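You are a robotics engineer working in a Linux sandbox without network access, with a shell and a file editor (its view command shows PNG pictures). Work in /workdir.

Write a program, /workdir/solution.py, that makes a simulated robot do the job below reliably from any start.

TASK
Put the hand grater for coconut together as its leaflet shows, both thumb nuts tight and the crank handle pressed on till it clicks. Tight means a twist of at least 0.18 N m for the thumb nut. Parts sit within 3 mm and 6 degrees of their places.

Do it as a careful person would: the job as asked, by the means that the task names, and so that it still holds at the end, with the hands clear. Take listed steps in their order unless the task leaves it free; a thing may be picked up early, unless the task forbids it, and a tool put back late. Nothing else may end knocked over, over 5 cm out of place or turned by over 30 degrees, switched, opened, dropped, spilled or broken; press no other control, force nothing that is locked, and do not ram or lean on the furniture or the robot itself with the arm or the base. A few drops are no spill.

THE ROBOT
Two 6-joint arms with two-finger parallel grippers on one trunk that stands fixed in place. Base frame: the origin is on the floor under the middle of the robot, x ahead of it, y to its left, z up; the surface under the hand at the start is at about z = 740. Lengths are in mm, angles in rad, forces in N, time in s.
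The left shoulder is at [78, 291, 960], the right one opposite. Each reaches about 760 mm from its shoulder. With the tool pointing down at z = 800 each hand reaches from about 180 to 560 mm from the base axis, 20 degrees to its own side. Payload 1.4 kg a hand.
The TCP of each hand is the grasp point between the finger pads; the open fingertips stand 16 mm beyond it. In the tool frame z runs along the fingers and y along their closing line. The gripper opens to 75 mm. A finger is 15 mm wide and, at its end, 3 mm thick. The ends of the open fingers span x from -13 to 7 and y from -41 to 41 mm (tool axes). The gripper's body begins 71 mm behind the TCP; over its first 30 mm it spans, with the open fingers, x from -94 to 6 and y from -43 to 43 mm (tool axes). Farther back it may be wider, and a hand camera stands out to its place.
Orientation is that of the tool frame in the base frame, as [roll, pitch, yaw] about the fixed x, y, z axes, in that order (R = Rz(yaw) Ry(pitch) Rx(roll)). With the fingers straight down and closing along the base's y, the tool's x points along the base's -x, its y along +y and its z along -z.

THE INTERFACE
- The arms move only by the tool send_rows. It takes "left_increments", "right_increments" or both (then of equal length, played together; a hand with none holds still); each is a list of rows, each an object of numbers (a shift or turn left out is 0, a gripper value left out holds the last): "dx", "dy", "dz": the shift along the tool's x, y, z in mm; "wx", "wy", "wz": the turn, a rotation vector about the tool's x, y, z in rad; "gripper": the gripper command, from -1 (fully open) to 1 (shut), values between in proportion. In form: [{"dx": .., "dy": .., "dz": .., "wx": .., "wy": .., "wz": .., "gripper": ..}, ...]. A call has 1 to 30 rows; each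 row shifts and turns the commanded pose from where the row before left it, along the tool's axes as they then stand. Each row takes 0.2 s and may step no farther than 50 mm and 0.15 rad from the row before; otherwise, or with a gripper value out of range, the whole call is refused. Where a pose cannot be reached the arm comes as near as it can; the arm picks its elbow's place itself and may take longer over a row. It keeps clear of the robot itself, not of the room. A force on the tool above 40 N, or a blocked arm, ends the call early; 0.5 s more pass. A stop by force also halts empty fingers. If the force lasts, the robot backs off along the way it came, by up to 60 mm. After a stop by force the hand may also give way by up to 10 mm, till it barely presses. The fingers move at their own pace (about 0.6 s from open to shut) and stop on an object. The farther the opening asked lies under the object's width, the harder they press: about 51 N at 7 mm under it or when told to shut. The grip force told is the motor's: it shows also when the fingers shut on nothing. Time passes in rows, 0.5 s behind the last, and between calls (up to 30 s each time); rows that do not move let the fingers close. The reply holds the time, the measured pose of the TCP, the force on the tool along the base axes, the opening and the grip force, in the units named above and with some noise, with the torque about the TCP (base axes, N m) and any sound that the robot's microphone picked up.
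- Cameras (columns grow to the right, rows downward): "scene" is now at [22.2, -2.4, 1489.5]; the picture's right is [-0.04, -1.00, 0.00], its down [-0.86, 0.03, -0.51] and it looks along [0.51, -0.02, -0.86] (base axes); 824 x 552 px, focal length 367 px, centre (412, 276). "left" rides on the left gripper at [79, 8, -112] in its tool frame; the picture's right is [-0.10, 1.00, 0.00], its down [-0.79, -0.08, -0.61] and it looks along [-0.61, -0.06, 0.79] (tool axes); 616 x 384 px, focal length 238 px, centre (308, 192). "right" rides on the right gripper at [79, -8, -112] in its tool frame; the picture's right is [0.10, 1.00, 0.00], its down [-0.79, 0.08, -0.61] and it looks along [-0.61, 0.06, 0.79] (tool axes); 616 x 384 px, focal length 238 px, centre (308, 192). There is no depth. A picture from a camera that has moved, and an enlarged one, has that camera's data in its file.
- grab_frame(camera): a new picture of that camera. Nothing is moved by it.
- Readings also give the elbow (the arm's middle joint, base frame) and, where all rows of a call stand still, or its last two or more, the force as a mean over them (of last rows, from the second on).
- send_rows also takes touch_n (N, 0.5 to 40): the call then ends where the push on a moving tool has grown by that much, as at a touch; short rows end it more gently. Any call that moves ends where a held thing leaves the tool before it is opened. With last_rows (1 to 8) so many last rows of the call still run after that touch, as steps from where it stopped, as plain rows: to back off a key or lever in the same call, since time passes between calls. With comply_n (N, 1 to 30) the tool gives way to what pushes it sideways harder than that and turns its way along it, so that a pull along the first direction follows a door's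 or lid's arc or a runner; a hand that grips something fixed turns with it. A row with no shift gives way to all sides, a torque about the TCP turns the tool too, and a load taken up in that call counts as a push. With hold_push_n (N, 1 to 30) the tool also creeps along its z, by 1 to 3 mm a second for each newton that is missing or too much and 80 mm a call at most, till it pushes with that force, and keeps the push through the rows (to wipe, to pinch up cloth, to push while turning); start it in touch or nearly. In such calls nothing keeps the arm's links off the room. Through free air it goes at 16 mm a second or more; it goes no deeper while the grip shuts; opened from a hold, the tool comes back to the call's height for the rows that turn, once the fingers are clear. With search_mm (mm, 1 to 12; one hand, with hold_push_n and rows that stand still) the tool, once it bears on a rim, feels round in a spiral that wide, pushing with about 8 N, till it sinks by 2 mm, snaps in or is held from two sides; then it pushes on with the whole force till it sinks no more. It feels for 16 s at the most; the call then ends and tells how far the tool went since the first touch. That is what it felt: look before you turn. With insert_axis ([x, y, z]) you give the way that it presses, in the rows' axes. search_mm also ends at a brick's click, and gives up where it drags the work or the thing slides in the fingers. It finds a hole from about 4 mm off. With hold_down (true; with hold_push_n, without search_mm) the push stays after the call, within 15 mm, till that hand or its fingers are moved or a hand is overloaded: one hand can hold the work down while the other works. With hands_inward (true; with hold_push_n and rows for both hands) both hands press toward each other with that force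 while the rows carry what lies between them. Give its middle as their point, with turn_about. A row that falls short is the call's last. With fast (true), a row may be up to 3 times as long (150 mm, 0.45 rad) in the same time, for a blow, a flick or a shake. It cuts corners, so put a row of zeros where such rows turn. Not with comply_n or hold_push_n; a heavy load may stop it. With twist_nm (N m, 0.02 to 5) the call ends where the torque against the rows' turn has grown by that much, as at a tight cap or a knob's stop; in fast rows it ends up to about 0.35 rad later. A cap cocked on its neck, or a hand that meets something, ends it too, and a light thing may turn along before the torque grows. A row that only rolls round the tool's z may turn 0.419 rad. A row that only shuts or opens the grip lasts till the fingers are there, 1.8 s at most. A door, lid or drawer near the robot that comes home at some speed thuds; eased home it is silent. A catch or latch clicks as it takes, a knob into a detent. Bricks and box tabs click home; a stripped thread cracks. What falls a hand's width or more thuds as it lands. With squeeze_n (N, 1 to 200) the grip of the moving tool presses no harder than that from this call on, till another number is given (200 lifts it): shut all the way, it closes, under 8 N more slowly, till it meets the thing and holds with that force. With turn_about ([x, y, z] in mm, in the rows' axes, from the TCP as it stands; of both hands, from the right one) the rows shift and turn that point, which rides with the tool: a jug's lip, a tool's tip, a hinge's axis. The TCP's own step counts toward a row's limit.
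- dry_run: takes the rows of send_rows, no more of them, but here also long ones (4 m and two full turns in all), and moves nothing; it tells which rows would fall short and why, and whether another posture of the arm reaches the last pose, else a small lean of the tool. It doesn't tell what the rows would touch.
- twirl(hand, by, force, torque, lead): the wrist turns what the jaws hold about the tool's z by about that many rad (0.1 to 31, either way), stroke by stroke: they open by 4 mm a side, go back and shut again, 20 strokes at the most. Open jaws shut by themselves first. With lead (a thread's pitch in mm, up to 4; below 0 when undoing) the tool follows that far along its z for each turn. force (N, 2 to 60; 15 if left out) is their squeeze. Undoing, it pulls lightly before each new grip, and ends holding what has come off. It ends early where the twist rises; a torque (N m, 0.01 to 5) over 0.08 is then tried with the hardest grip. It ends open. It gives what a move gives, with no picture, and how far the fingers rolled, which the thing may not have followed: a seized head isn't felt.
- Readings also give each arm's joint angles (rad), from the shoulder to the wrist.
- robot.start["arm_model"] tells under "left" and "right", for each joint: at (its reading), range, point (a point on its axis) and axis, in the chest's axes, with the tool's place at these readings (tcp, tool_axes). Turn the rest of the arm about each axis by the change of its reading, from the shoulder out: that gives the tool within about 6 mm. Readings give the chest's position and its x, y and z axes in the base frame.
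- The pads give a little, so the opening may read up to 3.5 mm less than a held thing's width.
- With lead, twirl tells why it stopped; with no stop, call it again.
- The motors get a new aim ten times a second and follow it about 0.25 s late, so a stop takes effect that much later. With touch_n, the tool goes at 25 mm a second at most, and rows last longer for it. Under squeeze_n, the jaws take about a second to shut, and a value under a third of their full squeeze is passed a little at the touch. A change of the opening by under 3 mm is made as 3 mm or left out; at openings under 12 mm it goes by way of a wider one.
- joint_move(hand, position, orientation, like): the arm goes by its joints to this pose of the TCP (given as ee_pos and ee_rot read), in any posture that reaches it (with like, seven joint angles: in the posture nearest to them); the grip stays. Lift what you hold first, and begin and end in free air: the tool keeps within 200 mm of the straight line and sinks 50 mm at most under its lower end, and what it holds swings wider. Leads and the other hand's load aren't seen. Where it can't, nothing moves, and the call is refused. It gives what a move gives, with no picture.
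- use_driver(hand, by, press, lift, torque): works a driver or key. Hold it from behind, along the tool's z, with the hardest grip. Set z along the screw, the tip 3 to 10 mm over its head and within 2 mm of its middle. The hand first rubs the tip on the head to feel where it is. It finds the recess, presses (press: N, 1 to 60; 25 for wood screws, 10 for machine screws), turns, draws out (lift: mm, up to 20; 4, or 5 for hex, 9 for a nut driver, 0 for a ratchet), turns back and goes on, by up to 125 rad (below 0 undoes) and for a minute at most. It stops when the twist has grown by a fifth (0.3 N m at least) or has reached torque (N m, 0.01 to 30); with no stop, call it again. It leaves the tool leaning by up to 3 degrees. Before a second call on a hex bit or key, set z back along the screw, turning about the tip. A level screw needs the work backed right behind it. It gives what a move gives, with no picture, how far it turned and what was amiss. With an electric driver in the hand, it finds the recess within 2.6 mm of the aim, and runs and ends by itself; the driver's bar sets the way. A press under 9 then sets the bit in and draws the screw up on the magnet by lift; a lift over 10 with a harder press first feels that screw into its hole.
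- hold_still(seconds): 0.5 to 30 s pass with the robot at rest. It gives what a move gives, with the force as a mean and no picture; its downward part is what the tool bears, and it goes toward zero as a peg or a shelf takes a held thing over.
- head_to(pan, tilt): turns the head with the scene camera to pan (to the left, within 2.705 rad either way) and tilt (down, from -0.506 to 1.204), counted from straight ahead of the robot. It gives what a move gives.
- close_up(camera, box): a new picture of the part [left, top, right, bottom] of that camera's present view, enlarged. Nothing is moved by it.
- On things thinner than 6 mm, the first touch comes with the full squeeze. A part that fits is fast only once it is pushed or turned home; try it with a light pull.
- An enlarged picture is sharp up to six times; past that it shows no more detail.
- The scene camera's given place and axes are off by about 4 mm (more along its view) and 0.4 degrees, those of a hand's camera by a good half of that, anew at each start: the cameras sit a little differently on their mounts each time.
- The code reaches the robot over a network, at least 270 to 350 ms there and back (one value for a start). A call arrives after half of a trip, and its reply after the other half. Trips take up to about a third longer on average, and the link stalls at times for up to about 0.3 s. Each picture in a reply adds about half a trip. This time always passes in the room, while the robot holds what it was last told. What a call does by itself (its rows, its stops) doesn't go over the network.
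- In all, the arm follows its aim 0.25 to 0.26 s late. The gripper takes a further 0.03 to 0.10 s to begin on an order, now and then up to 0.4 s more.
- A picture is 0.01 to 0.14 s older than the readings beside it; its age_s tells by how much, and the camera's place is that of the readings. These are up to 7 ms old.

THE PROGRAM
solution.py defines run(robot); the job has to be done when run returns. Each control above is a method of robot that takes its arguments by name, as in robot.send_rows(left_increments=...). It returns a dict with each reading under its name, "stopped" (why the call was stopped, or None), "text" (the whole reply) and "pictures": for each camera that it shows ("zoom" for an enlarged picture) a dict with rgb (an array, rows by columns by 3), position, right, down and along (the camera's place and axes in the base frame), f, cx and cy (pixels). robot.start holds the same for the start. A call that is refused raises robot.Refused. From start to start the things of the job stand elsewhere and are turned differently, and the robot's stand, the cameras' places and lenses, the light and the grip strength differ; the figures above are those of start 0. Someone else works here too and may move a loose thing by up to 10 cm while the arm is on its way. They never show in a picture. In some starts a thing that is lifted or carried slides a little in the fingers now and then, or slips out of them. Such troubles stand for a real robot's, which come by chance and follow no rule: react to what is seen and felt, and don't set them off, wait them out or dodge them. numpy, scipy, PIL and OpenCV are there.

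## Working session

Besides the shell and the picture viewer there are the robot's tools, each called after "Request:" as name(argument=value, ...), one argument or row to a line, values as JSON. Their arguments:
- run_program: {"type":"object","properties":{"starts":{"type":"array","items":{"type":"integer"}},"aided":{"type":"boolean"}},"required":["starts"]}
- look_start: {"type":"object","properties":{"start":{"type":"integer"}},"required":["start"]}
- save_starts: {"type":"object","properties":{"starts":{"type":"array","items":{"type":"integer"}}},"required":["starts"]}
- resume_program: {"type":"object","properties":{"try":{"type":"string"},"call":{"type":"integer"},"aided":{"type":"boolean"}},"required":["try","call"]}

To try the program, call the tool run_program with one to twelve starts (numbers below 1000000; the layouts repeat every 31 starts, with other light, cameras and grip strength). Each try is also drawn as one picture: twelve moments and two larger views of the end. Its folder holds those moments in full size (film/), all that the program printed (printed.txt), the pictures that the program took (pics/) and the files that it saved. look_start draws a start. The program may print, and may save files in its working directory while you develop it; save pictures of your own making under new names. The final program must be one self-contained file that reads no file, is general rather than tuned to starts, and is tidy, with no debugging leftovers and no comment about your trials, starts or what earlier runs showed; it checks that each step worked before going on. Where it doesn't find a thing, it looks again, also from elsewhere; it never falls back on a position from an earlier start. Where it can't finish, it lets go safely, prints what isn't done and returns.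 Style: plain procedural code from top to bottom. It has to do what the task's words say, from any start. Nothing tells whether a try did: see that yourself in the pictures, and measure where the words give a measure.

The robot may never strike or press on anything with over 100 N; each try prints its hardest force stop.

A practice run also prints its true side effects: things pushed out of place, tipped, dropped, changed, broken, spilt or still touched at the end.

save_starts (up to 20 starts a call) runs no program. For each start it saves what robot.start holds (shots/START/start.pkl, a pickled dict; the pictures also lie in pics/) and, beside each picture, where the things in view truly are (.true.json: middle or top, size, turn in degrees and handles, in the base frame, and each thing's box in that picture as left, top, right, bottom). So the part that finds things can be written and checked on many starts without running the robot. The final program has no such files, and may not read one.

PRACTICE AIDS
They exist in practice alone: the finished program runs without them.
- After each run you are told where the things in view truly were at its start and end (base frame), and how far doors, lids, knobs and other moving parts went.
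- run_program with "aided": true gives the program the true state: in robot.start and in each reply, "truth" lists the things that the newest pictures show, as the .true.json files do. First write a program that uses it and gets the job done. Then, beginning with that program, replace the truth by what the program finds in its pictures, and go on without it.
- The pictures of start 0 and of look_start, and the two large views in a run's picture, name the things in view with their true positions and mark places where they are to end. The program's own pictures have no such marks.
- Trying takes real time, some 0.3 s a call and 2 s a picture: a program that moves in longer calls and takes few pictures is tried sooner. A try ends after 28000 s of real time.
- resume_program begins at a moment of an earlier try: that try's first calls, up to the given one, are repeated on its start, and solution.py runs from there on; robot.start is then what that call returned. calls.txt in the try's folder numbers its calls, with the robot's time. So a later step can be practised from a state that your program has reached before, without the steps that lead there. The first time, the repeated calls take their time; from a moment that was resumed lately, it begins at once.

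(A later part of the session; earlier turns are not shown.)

```bash
cd /workdir; cat src/m4_vision.py src/m5_motion.py
```

```text
# ---------------------------------------------------------------- measuring a part in a picture

def project(view, P):
    return P[..., :2] / np.maximum(P[..., 2:], 1) * view.f + view.centre


def paint_maps(rgb):
    """For each paint, the pixels that may show it."""
    r, g, b = np.moveaxis(np.log(cv2.GaussianBlur(rgb.astype(np.float32), (0, 0), .9) + 6), 2, 0)
    rosy, warm, light = r + b - 2 * g, r - b, (r + g + b) / 3
    plain = np.abs(rosy) < .26
    red, brass = (rosy > .22) & (r - g > .35), (rosy < -.24) & (warm > .75)
    black = np.where(light < 3.6, ~red & ~brass, (warm < .42) & plain & (light < 4.45))
    return np.array([red, brass, black, (warm < .42) & plain & (light > 3.7), (warm > .26) & plain & (light > 3.3)])


def as_view(hand, picture):
    """A picture made ready for measuring: log brightness, log colour, and the gripper that hides part of it."""
    fade(hand)
    g = np.log(cv2.GaussianBlur(picture['rgb'].astype(np.float32), (0, 0), .7) + 18)
    return Bag(hand=hand, rgb=picture['rgb'], f=picture['f'], centre=np.array([picture['cx'], picture['cy']]) - .5,
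               image=np.dstack([g.mean(2), 1.6 * (g[..., 0] - g[..., 1]), 1.2 * (g[..., 2] - g[..., 1])]), edges=None,
               paints=paint_maps(picture['rgb']), joints=read_joints(hand),
               gripper=(finger_solids(now.reply[hand + '_gripper_width']), inv(mount(hand)), 1.5))


def pixels(maps, layer, u):
    u = np.round(u).astype(int)
    return maps[layer, u[..., 1].clip(0, maps.shape[1] - 1), u[..., 0].clip(0, maps.shape[2] - 1)]


def edge_maps(view):
    """For eight directions, how clear an edge runs across that direction at each pixel."""
    if view.edges is None:
        gx, gy = [cv2.Sobel(view.image, cv2.CV_32F, a, 1 - a) / 4 for a in (1, 0)]
        xx, xy, yy = np.sum(gx * gx, 2), np.sum(gx * gy, 2), np.sum(gy * gy, 2)
        g = [np.sqrt(np.maximum(xx * c * c + 2 * xy * c * s + yy * s * s, 0))
             for c, s in np.float32([(np.cos(a), np.sin(a)) for a in np.arange(8) * np.pi / 8])]
        g = [np.maximum(g[k] - 1.5 * g[k - 4], 0) for k in range(8)]
        view.edges = np.array([cv2.GaussianBlur(cv2.dilate(e / (e + .1), np.ones((2, 2))), (0, 0), 1.1) for e in g])
    return view.edges


def edge_points(view, body, T, covers, spacing=4.):
    """The edges of a body at T (camera axes) that show: points in its axes, pixels and outward normals."""
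    eye = inv(T)[:3, 3]
    f1, f2 = np.sum((eye - body.p) * body.n1, 1) > 0, np.sum((eye - body.p) * body.n2, 1) > 0
    i = np.flatnonzero((f1 != f2) | (body.sharp & f1))
    sight = unit(eye - body.p[i])
    corner, out = unit(body.n1[i] + body.n2[i]), unit(np.cross(body.t[i], sight))
    out *= np.where(np.sum(out * corner, 1) < 0, -1, 1)[:, None]
    rim = (f1 != f2)[i] & ~body.hollow[i]
    P = body.p[i] + body.bevel[i, None] * (
        np.where(rim[:, None], out, corner) - corner / np.maximum(np.sum(corner * body.n1[i], 1), .3)[:, None])
    C = apply(T, P)
    u = project(view, C)
    run = (project(view, C + .1 * body.t[i] @ T[:3, :3].T) - u) * 10
    good = ((C[:, 2] > 20) & (u > 3).all(1) & (u < np.array(view.rgb.shape[1::-1]) - 4).all(1)
            & (np.abs(np.sum(sight * body.t[i], 1)) < .97))
    length = norm(run, axis=1) * body.length[i] * good
    k = np.flatnonzero(np.diff(np.floor(np.cumsum(length) / max(spacing, length.sum() / 900)), prepend=0) > 0)
    k = k[~hidden(body.solids, body.p[i[k]], eye, -.15)]
    for solids, S, margin in covers:
        k = k[~hidden(solids, apply(inv(S), C[k]), inv(S)[:3, 3], margin)]
    n = unit(run[k, ::-1] * (1, -1))
    n *= np.where(np.sum(n * (project(view, C[k] + .1 * out[k] @ T[:3, :3].T) - u[k]), 1) < 0, -1, 1)[:, None]
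    g = np.c_[n, -np.sum(n * C[k, :2], 1) / C[k, 2]] * (view.f / C[k, 2:]) @ T[:3, :3]
    return Bag(P=P[k], u=u[k], n=n, rim=rim[k], paint=body.paint[i[k]], slope=np.c_[g, np.cross(P[k], g)])


def edges_near(view, points, reach):
    """Offsets and strengths of the clearest edges along each point's normal."""
    steps = np.arange(-reach - 2, reach + 3)[None, :, None] * points.n[:, None] + points.u[:, None]
    along = points.n[:, None, ::-1] * (1, -1)
    line = sum(cv2.remap(view.image, np.float32(steps + k * along), None, cv2.INTER_LINEAR, borderMode=cv2.BORDER_REPLICATE)
               for k in range(-2, 3)) / 5
    g = norm(line[:, 2:] - line[:, :-2], axis=2)
    a, b, c = g[:, :-2], g[:, 1:-1], g[:, 2:]
    peak = np.where((b > a) & (b >= c), b, 0)
    offset = np.arange(-reach, reach + 1) + np.clip(.5 * (a - c) / np.minimum(a - 2 * b + c, -1e-6), -.5, .5)
    best = np.argsort(-peak, 1)[:, :4]
    peak = np.take_along_axis(peak, best, 1)
    return np.take_along_axis(offset, best, 1), peak ** 2 / (peak ** 2 + .06 ** 2)


def edge_score(view, u, n):
    """How well sets of pixels u lie on edges that have the normals n."""
    return pixels(edge_maps(view), np.round(np.arctan2(n[:, 1], n[:, 0]) * 8 / np.pi).astype(int) % 8, u).mean(-1)


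def refine(view, body, T, expected, doubt, covers):
    """Draw the body from T onto the picture's edges. It is expected at a pose with that covariance."""
    for reach, blur in ((7, 2.4), (4, 1.2), (3, .8)):
        points = edge_points(view, body, T, covers)
        if len(points.u) < 12:
            return None
        offset, strength = edges_near(view, points, reach)
        J, prior, d = points.slope, untwist(inv(T) @ expected), np.zeros(6)
        for width in blur * np.linspace(1.6, 1, 5):
            w = strength * np.exp(-.5 * ((offset - (J @ d)[:, None]) / width) ** 2)
            w /= w.sum(1, keepdims=True) + .15
            weight, pull = .3 / width ** 2 * (J.T * w.sum(1)) @ J, .3 / width ** 2 * J.T @ (w * offset).sum(1)
            d = prior + doubt @ np.linalg.solve(np.eye(6) + weight @ doubt, pull - weight @ prior)
        T = T @ twist(d)
    # Neighbouring points share the model's faults, so many of them tell no more than a few.
    trust = min(1, 70 / len(w)) / (1 + (.25 * view.f / np.median(apply(T, points.P)[:, 2])) ** 2)
    weight, pull = trust * weight, trust * (pull - weight @ d + weight @ untwist(inv(expected) @ T))
    strained = np.linalg.solve(np.eye(6) + weight @ doubt, pull)
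    quality, surprise = w.sum(1).mean(), np.sqrt(strained @ doubt @ strained)
    painted = pixels(view.paints, points.paint, points.u - (2 + view.f / 250) * points.n).mean()
    return Bag(T=T, points=points, weight=weight, pull=pull, count=len(w), quality=quality, surprise=surprise,
               painted=painted, good=quality > .58 and painted > .25 and surprise < 5.5)


def match(view, body, expected, doubt, covers):
    """Find a body near its expected pose: a coarse search over the ways in which it is most in doubt, then refine."""
    points = edge_points(view, body, expected, covers)
    if len(points.u) < 12:
        return None
    root = np.linalg.cholesky(doubt)
    _, pace, ways = np.linalg.svd(points.slope @ root / np.sqrt(len(points.u)), full_matrices=False)
    starts = [np.zeros(6)]
    if pace[0] > 1:
        step = 1.3
        while np.prod(2 * np.floor(3 * pace / step) + 1) > 9000:
            step *= 1.1
        z = np.stack(np.meshgrid(*[np.arange(-k, k + 1) * step / s for s, k in zip(pace, np.floor(3 * pace / step))]), -1)
        z = z.reshape(-1, 6)
        z = z[norm(z, axis=1) < 3.6]
        shifts = z @ ways @ root.T
        few = slice(None, None, 1 + len(points.u) // 160)
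        moved = np.einsum('kij,nj->kni', Rotation.from_rotvec(shifts[:, 3:]).as_matrix(), points.P[few]) + shifts[:, None, :3]
        score = edge_score(view, project(view, apply(expected, moved)), points.n[few]) * (1 - .01 * np.sum(z * z, 1))
        starts = []
        while len(starts) < 3 and score.max() > 0:
            best = score.argmax()
            starts.append(shifts[best])
            score[(norm((z - z[best]) * pace, axis=1) < 2.5 * step) | (score < .75 * score[best])] = 0
    fits = [refine(view, body, expected @ twist(d), expected, doubt, covers) for d in starts]
    return max(filter(None, fits), key=lambda fit: fit.quality - .004 * fit.surprise ** 2, default=None)


def covers_in(view, name=None):
    """What may hide a part: the gripper and the other parts."""
    back = inv(camera(view.hand))
    return [view.gripper] + [(part.shape.solids, back @ where(n), .3) for n, part in now.parts.items() if n != name]


def measure(view, name, leeway=()):
    """Measure a part in a view and, if it is found there, take the measure in.

    Where it does not fit well, it may have shifted: each of the doubts in leeway is then tried in turn.
    """
    hand, part = view.hand, now.parts[name]

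    def in_camera():
        return inv(camera(hand)) @ where(name)

    expected = in_camera()
    corners = apply(expected, part.shape.corners)
    u = project(view, corners)
    if corners[:, 2].max() < 30 or (u.max(0) < 0).any() or (u.min(0) > view.rgb.shape[1::-1]).any():
        return None
    H, covers = slope(in_camera, [hand, name, part.on]), covers_in(view, name)
    if np.sqrt(np.diag(H @ now.P @ H.T)[:3].sum()) > .4 * np.ptp(part.shape.corners, axis=0).max():
        return None
    slack = spread(.25, .35 / np.ptp(part.shape.corners, axis=0).max())
    fit, added = None, 0
    for more in (0, *leeway):
        if fit and fit.good and fit.quality > .68:
            break
        new = match(view, part.shape, expected, H @ now.P @ H.T + slack + more, covers)
        if new and (not fit or (new.good, new.quality) > (fit.good, fit.quality + .04)):
            fit, added = new, more
    if fit and fit.good:
        doubt_more(name, added)
        loosen = inv(np.eye(6) + fit.weight @ slack)
        absorb(H, loosen @ fit.weight, loosen @ fit.pull)
    return fit
# ---------------------------------------------------------------- keeping clear

CELL, CORNER, CELLS = 10., np.array([0., -900.]), (100, 180)
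CELL_MIDDLES = np.dstack([*(CORNER[:, None, None] + CELL * (np.indices(CELLS) + .5)), np.full(CELLS, TABLE)])
PLATFORM = box(-200, 165, -455, 455, 798, 863)


def cell_of(P):
    index = np.clip((P[..., :2] - CORNER) // CELL, 0, np.array(CELLS) - 1).astype(int)
    return index[..., 0], index[..., 1]


def other(hand):
    return HANDS[1 - HANDS.index(hand)]


def held_by(hand):
    return next((name for name, part in now.parts.items() if part.on == hand), None)


def obstacles(skip=()):
    """The parts that stand about, as shapes with their poses."""
    return [(part.shape, where(name)) for name, part in now.parts.items() if name not in skip and part.on not in HANDS]


def off_platform(P):
    return (P @ PLATFORM.normals.T - PLATFORM.offsets).max(-1)


def room_over_clutter(P):
    """How far points stay over the table, the other things on it and the robot's own platform."""
    return min((P[:, 2] - now.ground[cell_of(P)]).min(), off_platform(P).min())


def room_for(body, T, things, far=25.):
    """How much room, up to far, a body at T has to the things and to what lies below."""
    P = apply(T, body.dots)
    room, low, high = min(far, room_over_clutter(P)), P.min(0) - far, P.max(0) + far
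    for thing, S in things:
        Q = apply(S, thing.dots)
        Q = Q[((Q > low) & (Q < high)).all(1)]
        if len(Q) and room > 0:
            room = min(room, clearance(body.solids, apply(inv(T), Q), room).min(),
                       clearance(thing.solids, apply(inv(S), P), room).min())
    return room


def hand_room(T, opening, things):
    return room_for(gripper_shape(round(opening / 2) * 2), T, things)


# ---------------------------------------------------------------- moving
#
# The program keeps the joint angles that each arm was last ordered to. The joints are springs, so an order
# beyond a touch gives a known push. They also stick, so a fine move ends with a small shake that dies away.

SHAKE = np.outer([0, 1.35, -1.15, .95, -.75, .55, -.35, .15, 0], [.6, 1, -1, 1, 1, 1]) * DEG


def call(name, **args):
    try:
        reply = getattr(now.robot, name)(**args)
    except now.robot.Refused as why:
        raise Trouble(f'{name} was refused: {why}')
    if 'left_ee_pos' in reply:
        now.reply, now.read = reply, {hand: read_pose(reply, hand) for hand in HANDS}
        now.heard += str(reply.get('heard', ''))
    return reply


def opening_of(hand):
    return now.reply[hand + '_gripper_width']


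def grip_value(opening):
    return float(np.clip(1 - opening / 37.6, -1, 1))


def as_row(T):
    return dict(zip(('dx', 'dy', 'dz', 'wx', 'wy', 'wz'), map(float, untwist(T))))


def order_for(hand, T, push=None):
    """The order that brings the tool truly to T, where it pushes with that force."""
    base, errors = arm_errors(hand)
    T = inv(base) @ T
    return joints(T) - errors - now.sag[hand].by + (0 if push is None else wind_up(T, push))


def paced(orders, step=40., turn=.13):
    """Evenly paced orders along a line of them, without its first."""
    poses = [chain(q) for q in orders]
    cost = np.cumsum([0] + [max(d / step, a / turn) + 1e-9 for d, a in map(gap, poses, poses[1:])])
    marks = np.linspace(0, cost[-1], int(cost[-1]) + 2)[1:]
    return list(np.transpose([np.interp(marks, cost, column) for column in np.transpose(orders)]))


def straight(hand, order, step):
    """Orders that take the tool from the last order to a new one on a straight line."""
    A, B = chain(now.order[hand]), chain(order)
    way = untwist(inv(A) @ B)
    return paced([now.order[hand]] + [joints(A @ twist(way * s)) for s in (.25, .5, .75)] + [order], step)


def play(hand, orders, opening=None, ends_by=None, **options):
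    """Send one row for each order. Tells whether that was ended by the kind of stop that is expected."""
    for first in range(0, len(orders), 30):
        line = [now.order[hand]] + [np.clip(q, JOINT_LOW + .008, JOINT_HIGH - .008) for q in orders[first:first + 30]]
        rows = [as_row(inv(chain(a)) @ chain(b)) for a, b in zip(line, line[1:])]
        if opening is not None and first == 0:
            rows[0]['gripper'] = grip_value(opening)
        reply = call('send_rows', **{hand + '_increments': rows}, **options)
        now.order[hand] = line[-1]
        if reply['stopped'] or 'out of reach' in reply['text']:
            now.order[hand] = read_joints(hand)
            if ends_by and ends_by in (reply['stopped'] or ''):
                return True
            raise Trouble(f"the {hand} arm stopped: {reply['stopped'] or 'out of reach'}")
    return False


def slide(hand, T, push=None, step=25.):
    play(hand, straight(hand, order_for(hand, T, push), step))


def ease(hand, T, push=None, step=25., shake=1.):
    """Go straight to a true pose and shake the joints' friction out there."""
    order = order_for(hand, T, push)
    play(hand, straight(hand, order, step)[:-1] + list(order + SHAKE * shake))


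def ease_in_air(hand, T, step=25.):
    """As ease, where nothing is touched: what the joints then lack of their order is their sag."""
    ease(hand, T, step=step)
    sag, order = now.sag[hand], now.order[hand]
    sag.by = sag.by + (read_joints(hand) - order - sag.by) * min(1, .5 + 1.5 * norm(order - sag.at))
    sag.at = order


def set_grip(hand, opening, **options):
    call('send_rows', **{hand + '_increments': [{'gripper': grip_value(opening)}]}, **options)
    if opening == 0 or abs(opening_of(hand) - opening) > 3:
        call('hold_still', seconds=.5)


def within_reach(hand, T):
    """True joint angles that come near a pose and stay off their limits."""
    base, errors = arm_errors(hand)
    slack = np.array([.03, .03, .25, .03, .03, .03])
    return np.clip(joints(inv(base) @ T), JOINT_LOW + np.maximum(errors, 0) + slack, JOINT_HIGH + np.minimum(errors, 0) - slack)


def route(hand, goal, opening):
    """Legs of true poses from here to the goal that keep clear of everything: direct, or over the top."""
    base, things, load, start = arm_errors(hand)[0], obstacles(), held_by(hand), tool(hand)

    def room(T):
        free = hand_room(T, opening, things)
        return min(free, room_for(now.parts[load].shape, T @ relative(load), things)) if load else free

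    ends = [(T[:3, 3], room(T)) for T in (start, goal)]
    first, last = joints(inv(base) @ start), joints(inv(base) @ goal)
    top = max(start[2, 3], goal[2, 3])
    for height, inward in [(None, 0)] + [(top + h, back) for h in (0, 30, 60, 100, 150, 200) for back in (0, 70, 150)]:
        stops = [first, last]
        if height is not None:
            for T in (start, goal):
                toward = unit((base[:3, 3] - T[:3, 3]) * (1, 1, 0))
                stops.insert(-1, within_reach(hand, shifted(T, UP * (height - T[2, 3]) + toward * inward)))
        legs = [[base @ chain(q) for q in np.linspace(a, b, int(np.abs(b - a).max() / .04) + 2)]
                for a, b in zip(stops, stops[1:]) if np.abs(b - a).max() > 1e-3]
        if all(room(T) >= min(20, *[free - 2 + .15 * norm(T[:3, 3] - p) for p, free in ends]) for leg in legs for T in leg):
            return legs
    raise Trouble(f'no free way for the {hand} hand')


def travel(hand, goal, opening=None):
    """Take the hand to a true pose along a free way, and open it meanwhile if told."""
    orders = [now.order[hand]]
    for leg in route(hand, goal, max(opening or 0, opening_of(hand))):
        orders += paced([orders[-1]] + [order_for(hand, T) for T in leg[1:]])
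        orders.append(orders[-1])
    now.way_back.pop(hand, None)
    play(hand, orders[1:] or orders, opening)


def approach(hand, T, opening=None):
    """Travel to a pose from which the hand goes on in a straight line, and to which it comes back after a trouble."""
    travel(hand, T, opening)
    now.way_back[hand] = T


def hover(hand, T, opening=None):
    """Take the hand to a place well over a pose, if there is one; from there it sees whether anything has moved."""
    high = arm_errors(hand)[0] @ chain(within_reach(hand, shifted(T, UP * 70)))
    if high[2, 3] > T[2, 3] + 25 and hand_room(high, opening or opening_of(hand), obstacles()) > 20:
        travel(hand, high, opening)
        return True
    return False


# ---------------------------------------------------------------- looking

def photo(hand, P=None):
    """A view from a hand camera, enlarged round the points P if they leave room for that."""
    if P is not None:
        wide = now.lens[hand]
        size = wide.centre * 2
        u = project(wide, apply(inv(camera(hand)), P))
        low, high = np.clip(u.min(0) - 18, 0, size), np.clip(u.max(0) + 18, 0, size * (1, .78))
        half = size / 2 * max(.33, ((high - low) / size).max())
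        if half[0] < .4 * size[0]:
            middle = np.clip((low + high) / 2, half, size - half)
            box_px = [int(v) for v in np.r_[middle - half, middle + half]]
            return as_view(hand, call('close_up', camera=hand, box=box_px)['pictures']['zoom'])
    return as_view(hand, call('grab_frame', camera=hand)['pictures'][hand])


def leeway(name):
    """How a part may have shifted unnoticed."""
    on = now.parts[name].on
    if on == 'table':
        return [flat_spread(where(name), 4, .06)]
    return [grip_spread(relative(name), 1.5, .04), grip_spread(relative(name), 5, .15)] if on in HANDS else [spread(2.5, .03)]


def look(hand, *names, at=None):
    """Measure the named parts, and the others in view with them. Tells whether all named ones were found."""
    if at is None and names:
        at = np.concatenate([apply(where(n), now.parts[n].shape.corners) for n in names])
    view = photo(hand, at)
    order = sorted(now.parts, key=lambda n: (n != 'frame', -np.ptp(now.parts[n].shape.corners, axis=0).prod()))
    if held_by(hand):
        doubt_more(held_by(hand), grip_spread(relative(held_by(hand)), .15, .004))
    now.fits = {n: measure(view, n, leeway(n) if n in names else ()) for n in order if now.parts[n].on != other(hand)}
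    now.view = view
    return all(now.fits[n] and now.fits[n].good for n in names)


def must_see(hand, *names, at=None):
    if not look(hand, *names, at=at):
        now.lost |= {n for n in names if not (now.fits[n] and now.fits[n].good)}
        raise Trouble(f"the {hand} camera does not find the {' and '.join(now.lost)}")
```

```bash
cd /workdir; cat src/m6_plan.py src/m7_handle.py
```

```text
# ---------------------------------------------------------------- choosing hands and grips

def grips_at(point, closing, width, opening, tilts=range(-60, 61, 10), down=(0, 0, -1), cost=0., beyond=0., aside=2., fits=True):
    """Grips that close on a point of a part along a line, either way round, tilted about that line.

    A grip that does not fit is only good for moving the part about on the table.
    """
    found = []
    for y in (np.array(closing, float), -np.array(closing, float)):
        for tilt in tilts:
            z = rot(y * tilt * DEG) @ down
            found.append(Bag(T=axes(np.cross(y, z), y, z, point) @ pose((aside, 0, -beyond)), width=width, opening=opening,
                             cost=cost + (tilt / 60) ** 2, fits=fits))
    return found


def spins(axis, step):
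    return [pose(w=np.array(axis) * a * DEG) for a in range(0, 360, step)]


def spun(grips, turns):
    return [Bag(**{**vars(grip), 'T': S @ grip.T}) for S in turns for grip in grips]


HALF_TURNS = spins(UP, 180)
GRIPS = dict(
    pan=spun(sum([grips_at((x, 63.7, 29), (0, 1, 0), 2.6, 16, tilts=range(-40, 41, 10), cost=abs(x) / 80) for x in (0, 22, -22)]
                 + [grips_at((46.7, y, 27), (1, 0, 0), 2.6, 16, cost=.5) for y in (0, 46, -46)], []), HALF_TURNS),
    block=spun(grips_at((0, 14, 33), (1, 0, 0), 23, 42), HALF_TURNS) + grips_at((0, 0, 26), (0, 1, 0), 40, 58, cost=1., aside=5.5, fits=False),
    roller=spun(grips_at((2, 0, 0), (0, 1, 0), 46, 70, tilts=range(-45, 46, 15)), spins((1, 0, 0), 15)),
    hopper=grips_at((0, 0, 36), (0, 1, 0), 56, 75) + grips_at((0, 0, 36), (1, 0, 0), 66, 75, cost=.3),
    nut=spun(grips_at((0, 0, 21), (0, 1, 0), 26, 42, tilts=range(-45, 46, 15)), spins(UP, 15)[:12]),
    crank=sum([grips_at((21.7, 0, -28), (1, 0, 0), 6.6, 26, range(-40, 41, 10), (0, s, 0), beyond=7)
               + grips_at((50, 0, -55), (0, 0, 1), 20.4, 40, range(-45, 46, 15), (0, s, 0), 1., 10, fits=False) for s in (1, -1)], []),
    pusher=spun(grips_at((0, 0, 73), (0, 1, 0), 30, 54, tilts=range(-60, 61, 15)), spins(UP, 15)[:12]),
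    frame=spun(sum([grips_at((60, y, 104), (1, 0, 0), 16, 40) for y in (-45, 45)], []), HALF_TURNS))
AHEAD = 45.


def backed(T, d):
    return T @ pose((0, 0, -d))


def pick_poses(T):
    """The poses that a pick with the tool at T goes through."""
    return [T, backed(T, AHEAD / 2), backed(T, AHEAD), shifted(T, UP * 35)]


def strain(hand, stacks, push=None):
    """A cost for how near the joints come to their limits in these poses; endless if too near."""
    room = np.min([joint_room(hand, T, push) for T in stacks], 0)
    return np.where(room > .04, 1.5 * np.exp(-np.abs(room) / .12), np.inf)


def crowding(poses, opening, things):
    """A cost for how near the gripper comes to things in these poses; endless if too near."""
    least = np.inf
    for T in poses:
        least = min(least, hand_room(T, opening, things))
        if least < 1.5:
            return np.inf
    return 1.5 * np.exp(-least / 3)


def put_poses(goal, grip):
    T = goal.T @ grip.T
    return [T, shifted(T, goal.above / 2), backed(T, 30)]


def take_costs(hand, take):
    """What it costs in strain and lean to pick with the tool at each of a stack of poses."""
    corners = apply(take, np.array([(x, s * y, z) for s in (1, -1) for x, y, z in (
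        (109., 29, -96), (109, 29, -139), (-98, 34, -215), (-97, 46, -61), (12, 46, -61))]))
    room = np.minimum(corners[..., 2] - TABLE, off_platform(corners)).min(-1)
    return np.where(room < 2, np.inf, strain(hand, pick_poses(take)) + 1 + take[..., 2, 2] + 2 * np.exp(-np.abs(room) / 12))


def put_costs(grips, goals, hands):
    """What it costs in strain and lean to put a part down: for each hand, goal and grip."""
    put = np.array([goal.T for goal in goals])[:, None] @ np.array([grip.T for grip in grips])
    above = np.array([goal.above for goal in goals])[:, None]
    costs = np.array([strain(hand, [put, shifted(put, above), backed(put, 30)]) for hand in hands])
    if goals[0].push:
        costs += [strain(hand, [put], -unit(above) * goals[0].push) for hand in hands]
    own = [grip.cost if grip.fits or goals[0].on == 'table' else np.inf for grip in grips]
    return costs + 1 + put[..., 2, 2] + own + np.array([[goal.cost] for goal in goals])


def choose(name, goals, start=None, patience=300):
    """The best hand, grip and goal to take a part from its pose, or from start, to one of the goals, or None."""
    hands, grips, things, best = HANDS, GRIPS[kind_of(name)], obstacles([name]), None
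    at_start, checks, holder = {}, 0, now.parts[name].on
    if not goals:
        return None
    if holder in HANDS and start is None:
        hands, grips, at_start = [holder], [Bag(**{**vars(now.grip[holder]), 'T': inv(relative(name))})], {0: 0}
    start = where(name) if start is None else start
    take = start @ np.array([grip.T for grip in grips])
    costs = put_costs(grips, goals, hands) + (0 if at_start else np.array([take_costs(hand, take) for hand in hands])[:, None])
    for hand, T in now.failed:
        if hand in hands:
            costs[hands.index(hand)] += [.8 * (gap(T, S) @ np.array([1, 100]) < 50) for S in take]
    for index in np.argsort(costs, axis=None):
        h, k, g = np.unravel_index(index, costs.shape)
        if costs[h, k, g] >= (best.cost - .15 if best else np.inf) or checks > patience:
            break
        if g not in at_start:
            at_start[g] = crowding(pick_poses(take[g])[:3], grips[g].opening, things + [(now.parts[name].shape, start)])
        cost = costs[h, k, g] + at_start[g]
        if cost < (best.cost if best else np.inf):
            checks += 1
            cost += crowding(put_poses(goals[k], grips[g]), grips[g].width + 10, things)
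            if cost < (best.cost if best else np.inf):
                best = Bag(hand=hands[h], grip=grips[g], goal=goals[k], cost=cost)
    return best


def goal_on(on, T, above, cost=0., push=0.):
    """A place for a part on the frame or the table, and where it is brought first, in that carrier's axes."""
    S = where(on)
    return Bag(on=on, pose=T, T=S @ T, above=S[:3, :3] @ above, way=-unit(np.array(above, float)), far=norm(above),
               cost=cost, push=push)


def footprint(body, T, grow=0):
    """The cells under a body at T."""
    cells = np.zeros(CELLS, np.uint8)
    corners = (apply(T, body.corners)[:, 1::-1] - CORNER[::-1]) / CELL - .5
    cv2.fillConvexPoly(cells, cv2.convexHull(np.int32(corners * 16)), 1, shift=4)
    return cv2.dilate(cells, np.ones((2 * grow + 1,) * 2)) > 0


def elbow_room(things):
    """For each cell, how far off the table's edge, the clutter and the things are."""
    free = now.table & (now.ground <= TABLE) & ~np.any([footprint(*thing) for thing in things] + [~now.table], 0)
    return cv2.distanceTransform(np.uint8(free), cv2.DIST_L2, 5) * CELL


def spots(name, keep_clear=False):
    """Places on the table for a part, off the cells to keep clear."""
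    body, found = now.parts[name].shape, []
    room = np.where(keep_clear, 0, elbow_room(obstacles([name])))
    start = resting(kind_of(name), OUTLINES[kind_of(name)].rests[0])
    middle = apply(where(name), OUTLINES[kind_of(name)].core) * (1, 1, 0)
    places = np.stack(np.meshgrid(np.arange(200, 700, 20), np.arange(-700, 701, 20), [0]), -1).reshape(-1, 3)
    places = places[(room[cell_of(places)] > 20) & (np.hypot(places[:, 0] - 60, np.abs(places[:, 1]) - 300) < 560)]
    for turn in spins(UP, 20):
        least = room[cell_of(apply(turn @ start, body.dots[::3]) + places[:, None])].min(1)
        found += [goal_on('table', shifted(turn @ start, p), UP * 30, 4 * np.exp(-free / 20) + norm(p - middle) / 500)
                  for p, free in zip(places, least) if free > 0]
    return found


def set_down_plan(name, places):
    """The best plan to set a part down on one of the cheapest places, or a few others, at which it has room."""
    places, things = sorted(places, key=lambda place: place.cost), obstacles([name])
    return choose(name, [place for place in places[:150] + places[150::1 + len(places) // 150]
                         if room_for(now.parts[name].shape, shifted(place.T, UP * 12), things, 10.) > 7])


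def relay(name, goals):
    """A plan that sets a part down where it can be taken anew for one of the goals, or None."""
    grips, things = GRIPS[kind_of(name)], obstacles([name])
    G, places = np.array([grip.T for grip in grips]), spots(name)
    if not places or not goals:
        return None
    ends = put_costs(grips, goals, HANDS)
    for h, g in zip(*np.nonzero(np.isfinite(ends.min(1)))):
        k = ends[h, :, g].argmin()
        ends[h, :, g] += crowding(put_poses(goals[k], grips[g]), grips[g].width + 10, things)
    ends = ends.min(1)
    useful = np.argsort(ends.min(0))[:24]
    take = np.array([place.T for place in places])[:, None] @ G[useful]
    again = np.min([take_costs(hand, take) + ends[h, useful] for h, hand in enumerate(HANDS)], (0, 2))
    for place, cost in zip(places, again):
        place.cost += cost
    places = [place for place in places if place.cost < np.inf]
    for _ in range(12):
        plan = set_down_plan(name, places)
        if not plan or choose(name, goals, start=plan.goal.T):
            return plan
        places = [place for place in places if gap(place.T, plan.goal.T) @ np.array([1, 80]) > 60]
    return None
# ---------------------------------------------------------------- picking up and letting go

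def park(hand):
    """Draw a hand back to its own side."""
    side = 1 if hand == 'left' else -1
    goal = ARM_BASE[hand] @ chain([side * .9, -.1, 1.75, 1.4, 0, 0])
    if gap(tool(hand), goal)[0] > 60:
        travel(hand, goal)


def reach_for(hand, name, grip):
    """Bring the open fingers round a part, looking at it on the way."""
    park(other(hand))
    if hover(hand, backed(where(name) @ grip.T, AHEAD), grip.opening):
        must_see(hand, name)
    now.failed.append((hand, where(name) @ grip.T))
    approach(hand, backed(where(name) @ grip.T, AHEAD), grip.opening)
    must_see(hand, name)
    ease_in_air(hand, backed(where(name) @ grip.T, AHEAD / 2))
    must_see(hand, name)
    ease(hand, where(name) @ grip.T, step=12., shake=.8)


def pick(hand, name, grip):
    reach_for(hand, name, grip)
    T = twist(untwist(inv(tool(hand)) @ where(name) @ grip.T) * (1, 0, 1, 0, 1, 0)) @ inv(grip.T)
    set_grip(hand, 0, squeeze_n=200)
    if not -4.5 < opening_of(hand) - grip.width < 3:
        raise Trouble(f'the fingers did not close well on the {name}')
    now.grip[hand] = grip
    note(name, hand, T, grip_spread(T, 1.5, .035))
    under_platform = off_platform(apply(where(name), now.parts[name].shape.dots) + UP * 35).min() < 6
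    now.way_back[hand] = shifted(tool(hand), (90, 0, 12) if under_platform else UP * 35)
    if under_platform:
        slide(hand, shifted(tool(hand), UP * 12), step=8.)
    slide(hand, now.way_back[hand], step=15.)
    must_see(hand, name)
    now.failed.pop()


def let_go(hand, on):
    """Stop pushing, open the fingers and draw back; the part is then noted on the table or the frame."""
    name, T = held_by(hand), tool(hand)
    note(name, on, inv(where(on)) @ where(name), spread(1.5, .03))
    now.way_back[hand] = backed(T, 30)
    slide(hand, T)
    set_grip(hand, now.grip[hand].width + 10)
    slide(hand, now.way_back.pop(hand), step=10.)


def aim(hand, goal, shift=0):
    """The tool's pose that brings its part to the goal, which is told on the frame or the table."""
    return shifted(where(goal.on) @ goal.pose, shift) @ inv(relative(held_by(hand)))


def miss(name, goal):
    """Where a part is, in the axes of its goal's carrier: its shift from the goal and its turn."""
    T = inv(where(goal.on)) @ where(name)
    return T[:3, 3] - goal.pose[:3, 3], rotvec(T[:3, :3] @ goal.pose[:3, :3].T)


def put_down(hand, goal):
    """Set the held part down on the table."""
    name = held_by(hand)
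    approach(hand, aim(hand, goal, goal.above))
    look(hand, name)
    ease_in_air(hand, aim(hand, goal, UP * 8), step=12.)
    look(hand, name)
    ease(hand, aim(hand, goal), -UP * 2.5, step=6.)
    look(hand, name)
    let_go(hand, 'table')
    T = shifted(goal.pose, (where(name)[:3, 3] - goal.pose[:3, 3]) * (1, 1, 0))
    note(name, 'table', T, flat_spread(T, 2.5, .04))


def move(name, plan):
    """Take a part to another place on the table."""
    say('MOVE', name, plan.hand, round(plan.cost, 2), untwist(plan.grip.T), level(plan.goal.T))
    if held_by(plan.hand) != name:
        pick(plan.hand, name, plan.grip)
    put_down(plan.hand, plan.goal)
    must_see(plan.hand, name)


def move_aside(name, keep_clear):
    plan = set_down_plan(name, spots(name, keep_clear))
    if not plan:
        raise Trouble(f'there is no other place for the {name}')
    move(name, plan)


def cells_near(P, mm):
    return norm(CELL_MIDDLES[..., :2] - P[:2], axis=-1) < mm


def make_way(name, goals):
    """Where no plan is found: move a part that is in the way, or else allow the hand nearer to the clutter."""
    for blocker in [n for n, part in now.parts.items() if part.on == 'table' and n not in (name, 'frame')]:
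        part = now.parts.pop(blocker)
        helps = choose(name, goals()) or relay(name, goals())
        now.parts[blocker] = part
        if helps:
            return move_aside(blocker, cells_near(where(blocker)[:3, 3], 70) | cells_near(where(name)[:3, 3], 130))
    near = cells_near(where(name)[:3, 3], 130) | cells_near(where('frame')[:3, 3], 230)
    now.ground = np.where(near, cv2.erode(now.ground, np.ones((3, 3))), now.ground)


def fetch(name, goals):
    """Have a part in hand for one of the goals. Where no grip suits both ends, set it down elsewhere first."""
    for _ in range(5):
        plan = choose(name, goals())
        if plan:
            say('PLAN', name, plan.hand, round(plan.cost, 2), untwist(plan.grip.T), untwist(plan.goal.pose))
            if held_by(plan.hand) != name:
                pick(plan.hand, name, plan.grip)
            return plan
        plan = relay(name, goals())
        if plan:
            move(name, plan)
        else:
            make_way(name, goals)
    raise Trouble(f'no grip takes the {name} to its place')


# ---------------------------------------------------------------- putting a part into a fit

def toward(goal):
    return where(goal.on)[:3, :3] @ goal.way


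def left_to_go(name, goal):
    return -miss(name, goal)[0] @ goal.way


def mouth_of(name, goal):
    """How far before its goal a part begins to come near what is there."""
    things = [(now.parts[n].shape, where(n)) for n in now.parts if n == 'frame' or now.parts[n].on == 'frame']
    T = where(goal.on) @ goal.pose
    return next((back for back in np.arange(goal.far, 0, -1.)
                 if room_for(now.parts[name].shape, shifted(T, -toward(goal) * back), things, 6.) < 4.5), 0)


def line_up(hand, goal, back, mm, deg):
    """Hold the part that far before its goal, and look and correct till it is in line."""
    name = held_by(hand)
    for tries in range(7):
        ease_in_air(hand, aim(hand, goal, -toward(goal) * back), step=15.)
        must_see(hand, name, goal.on)
        off, turned = miss(name, goal)
        say('line up', off, turned / DEG)
        if max(norm(np.cross(off, goal.way)) / mm, norm(turned) / (deg * DEG)) < 1 + .15 * tries:
            break


def advance(hand, goal, back, push):
    """Ease the part on till it is that far before its goal, pushing so hard. Tells by how much it fell short."""
    name = held_by(hand)
    ease(hand, aim(hand, goal, -toward(goal) * back), toward(goal) * push, step=8.)
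    doubt_more(name, grip_spread(relative(name), .3, .012))
    must_see(hand, name, goal.on)
    say('advance', back, push, miss(name, goal)[0], miss(name, goal)[1] / DEG)
    return left_to_go(name, goal) - back


def put_in(hand, goal, mm, deg, pushes=(1.5, 3, 5, 8), near=1.2):
    """Carry the held part to a fit and put it in; where it catches, draw it back and line it up anew."""
    name = held_by(hand)
    approach(hand, aim(hand, goal, goal.above))
    ease_in_air(hand, aim(hand, goal, goal.above))
    must_see(hand, name, goal.on)
    mouth = mouth_of(name, goal)
    say('mouth', mouth)
    for _ in range(9):
        line_up(hand, goal, mouth, mm, deg)
        stops = np.arange(mouth - 10, 4, -25)
        if all(any(advance(hand, goal, back, push) < 3 for push in (0, 2.5)) for back in stops):
            if any(advance(hand, goal, 0, push) < near for push in pushes):
                return
        slide(hand, shifted(tool(hand), toward(goal) * (left_to_go(name, goal) - mouth - 2)), step=10.)
    raise Trouble(f'the {name} does not go in')
```

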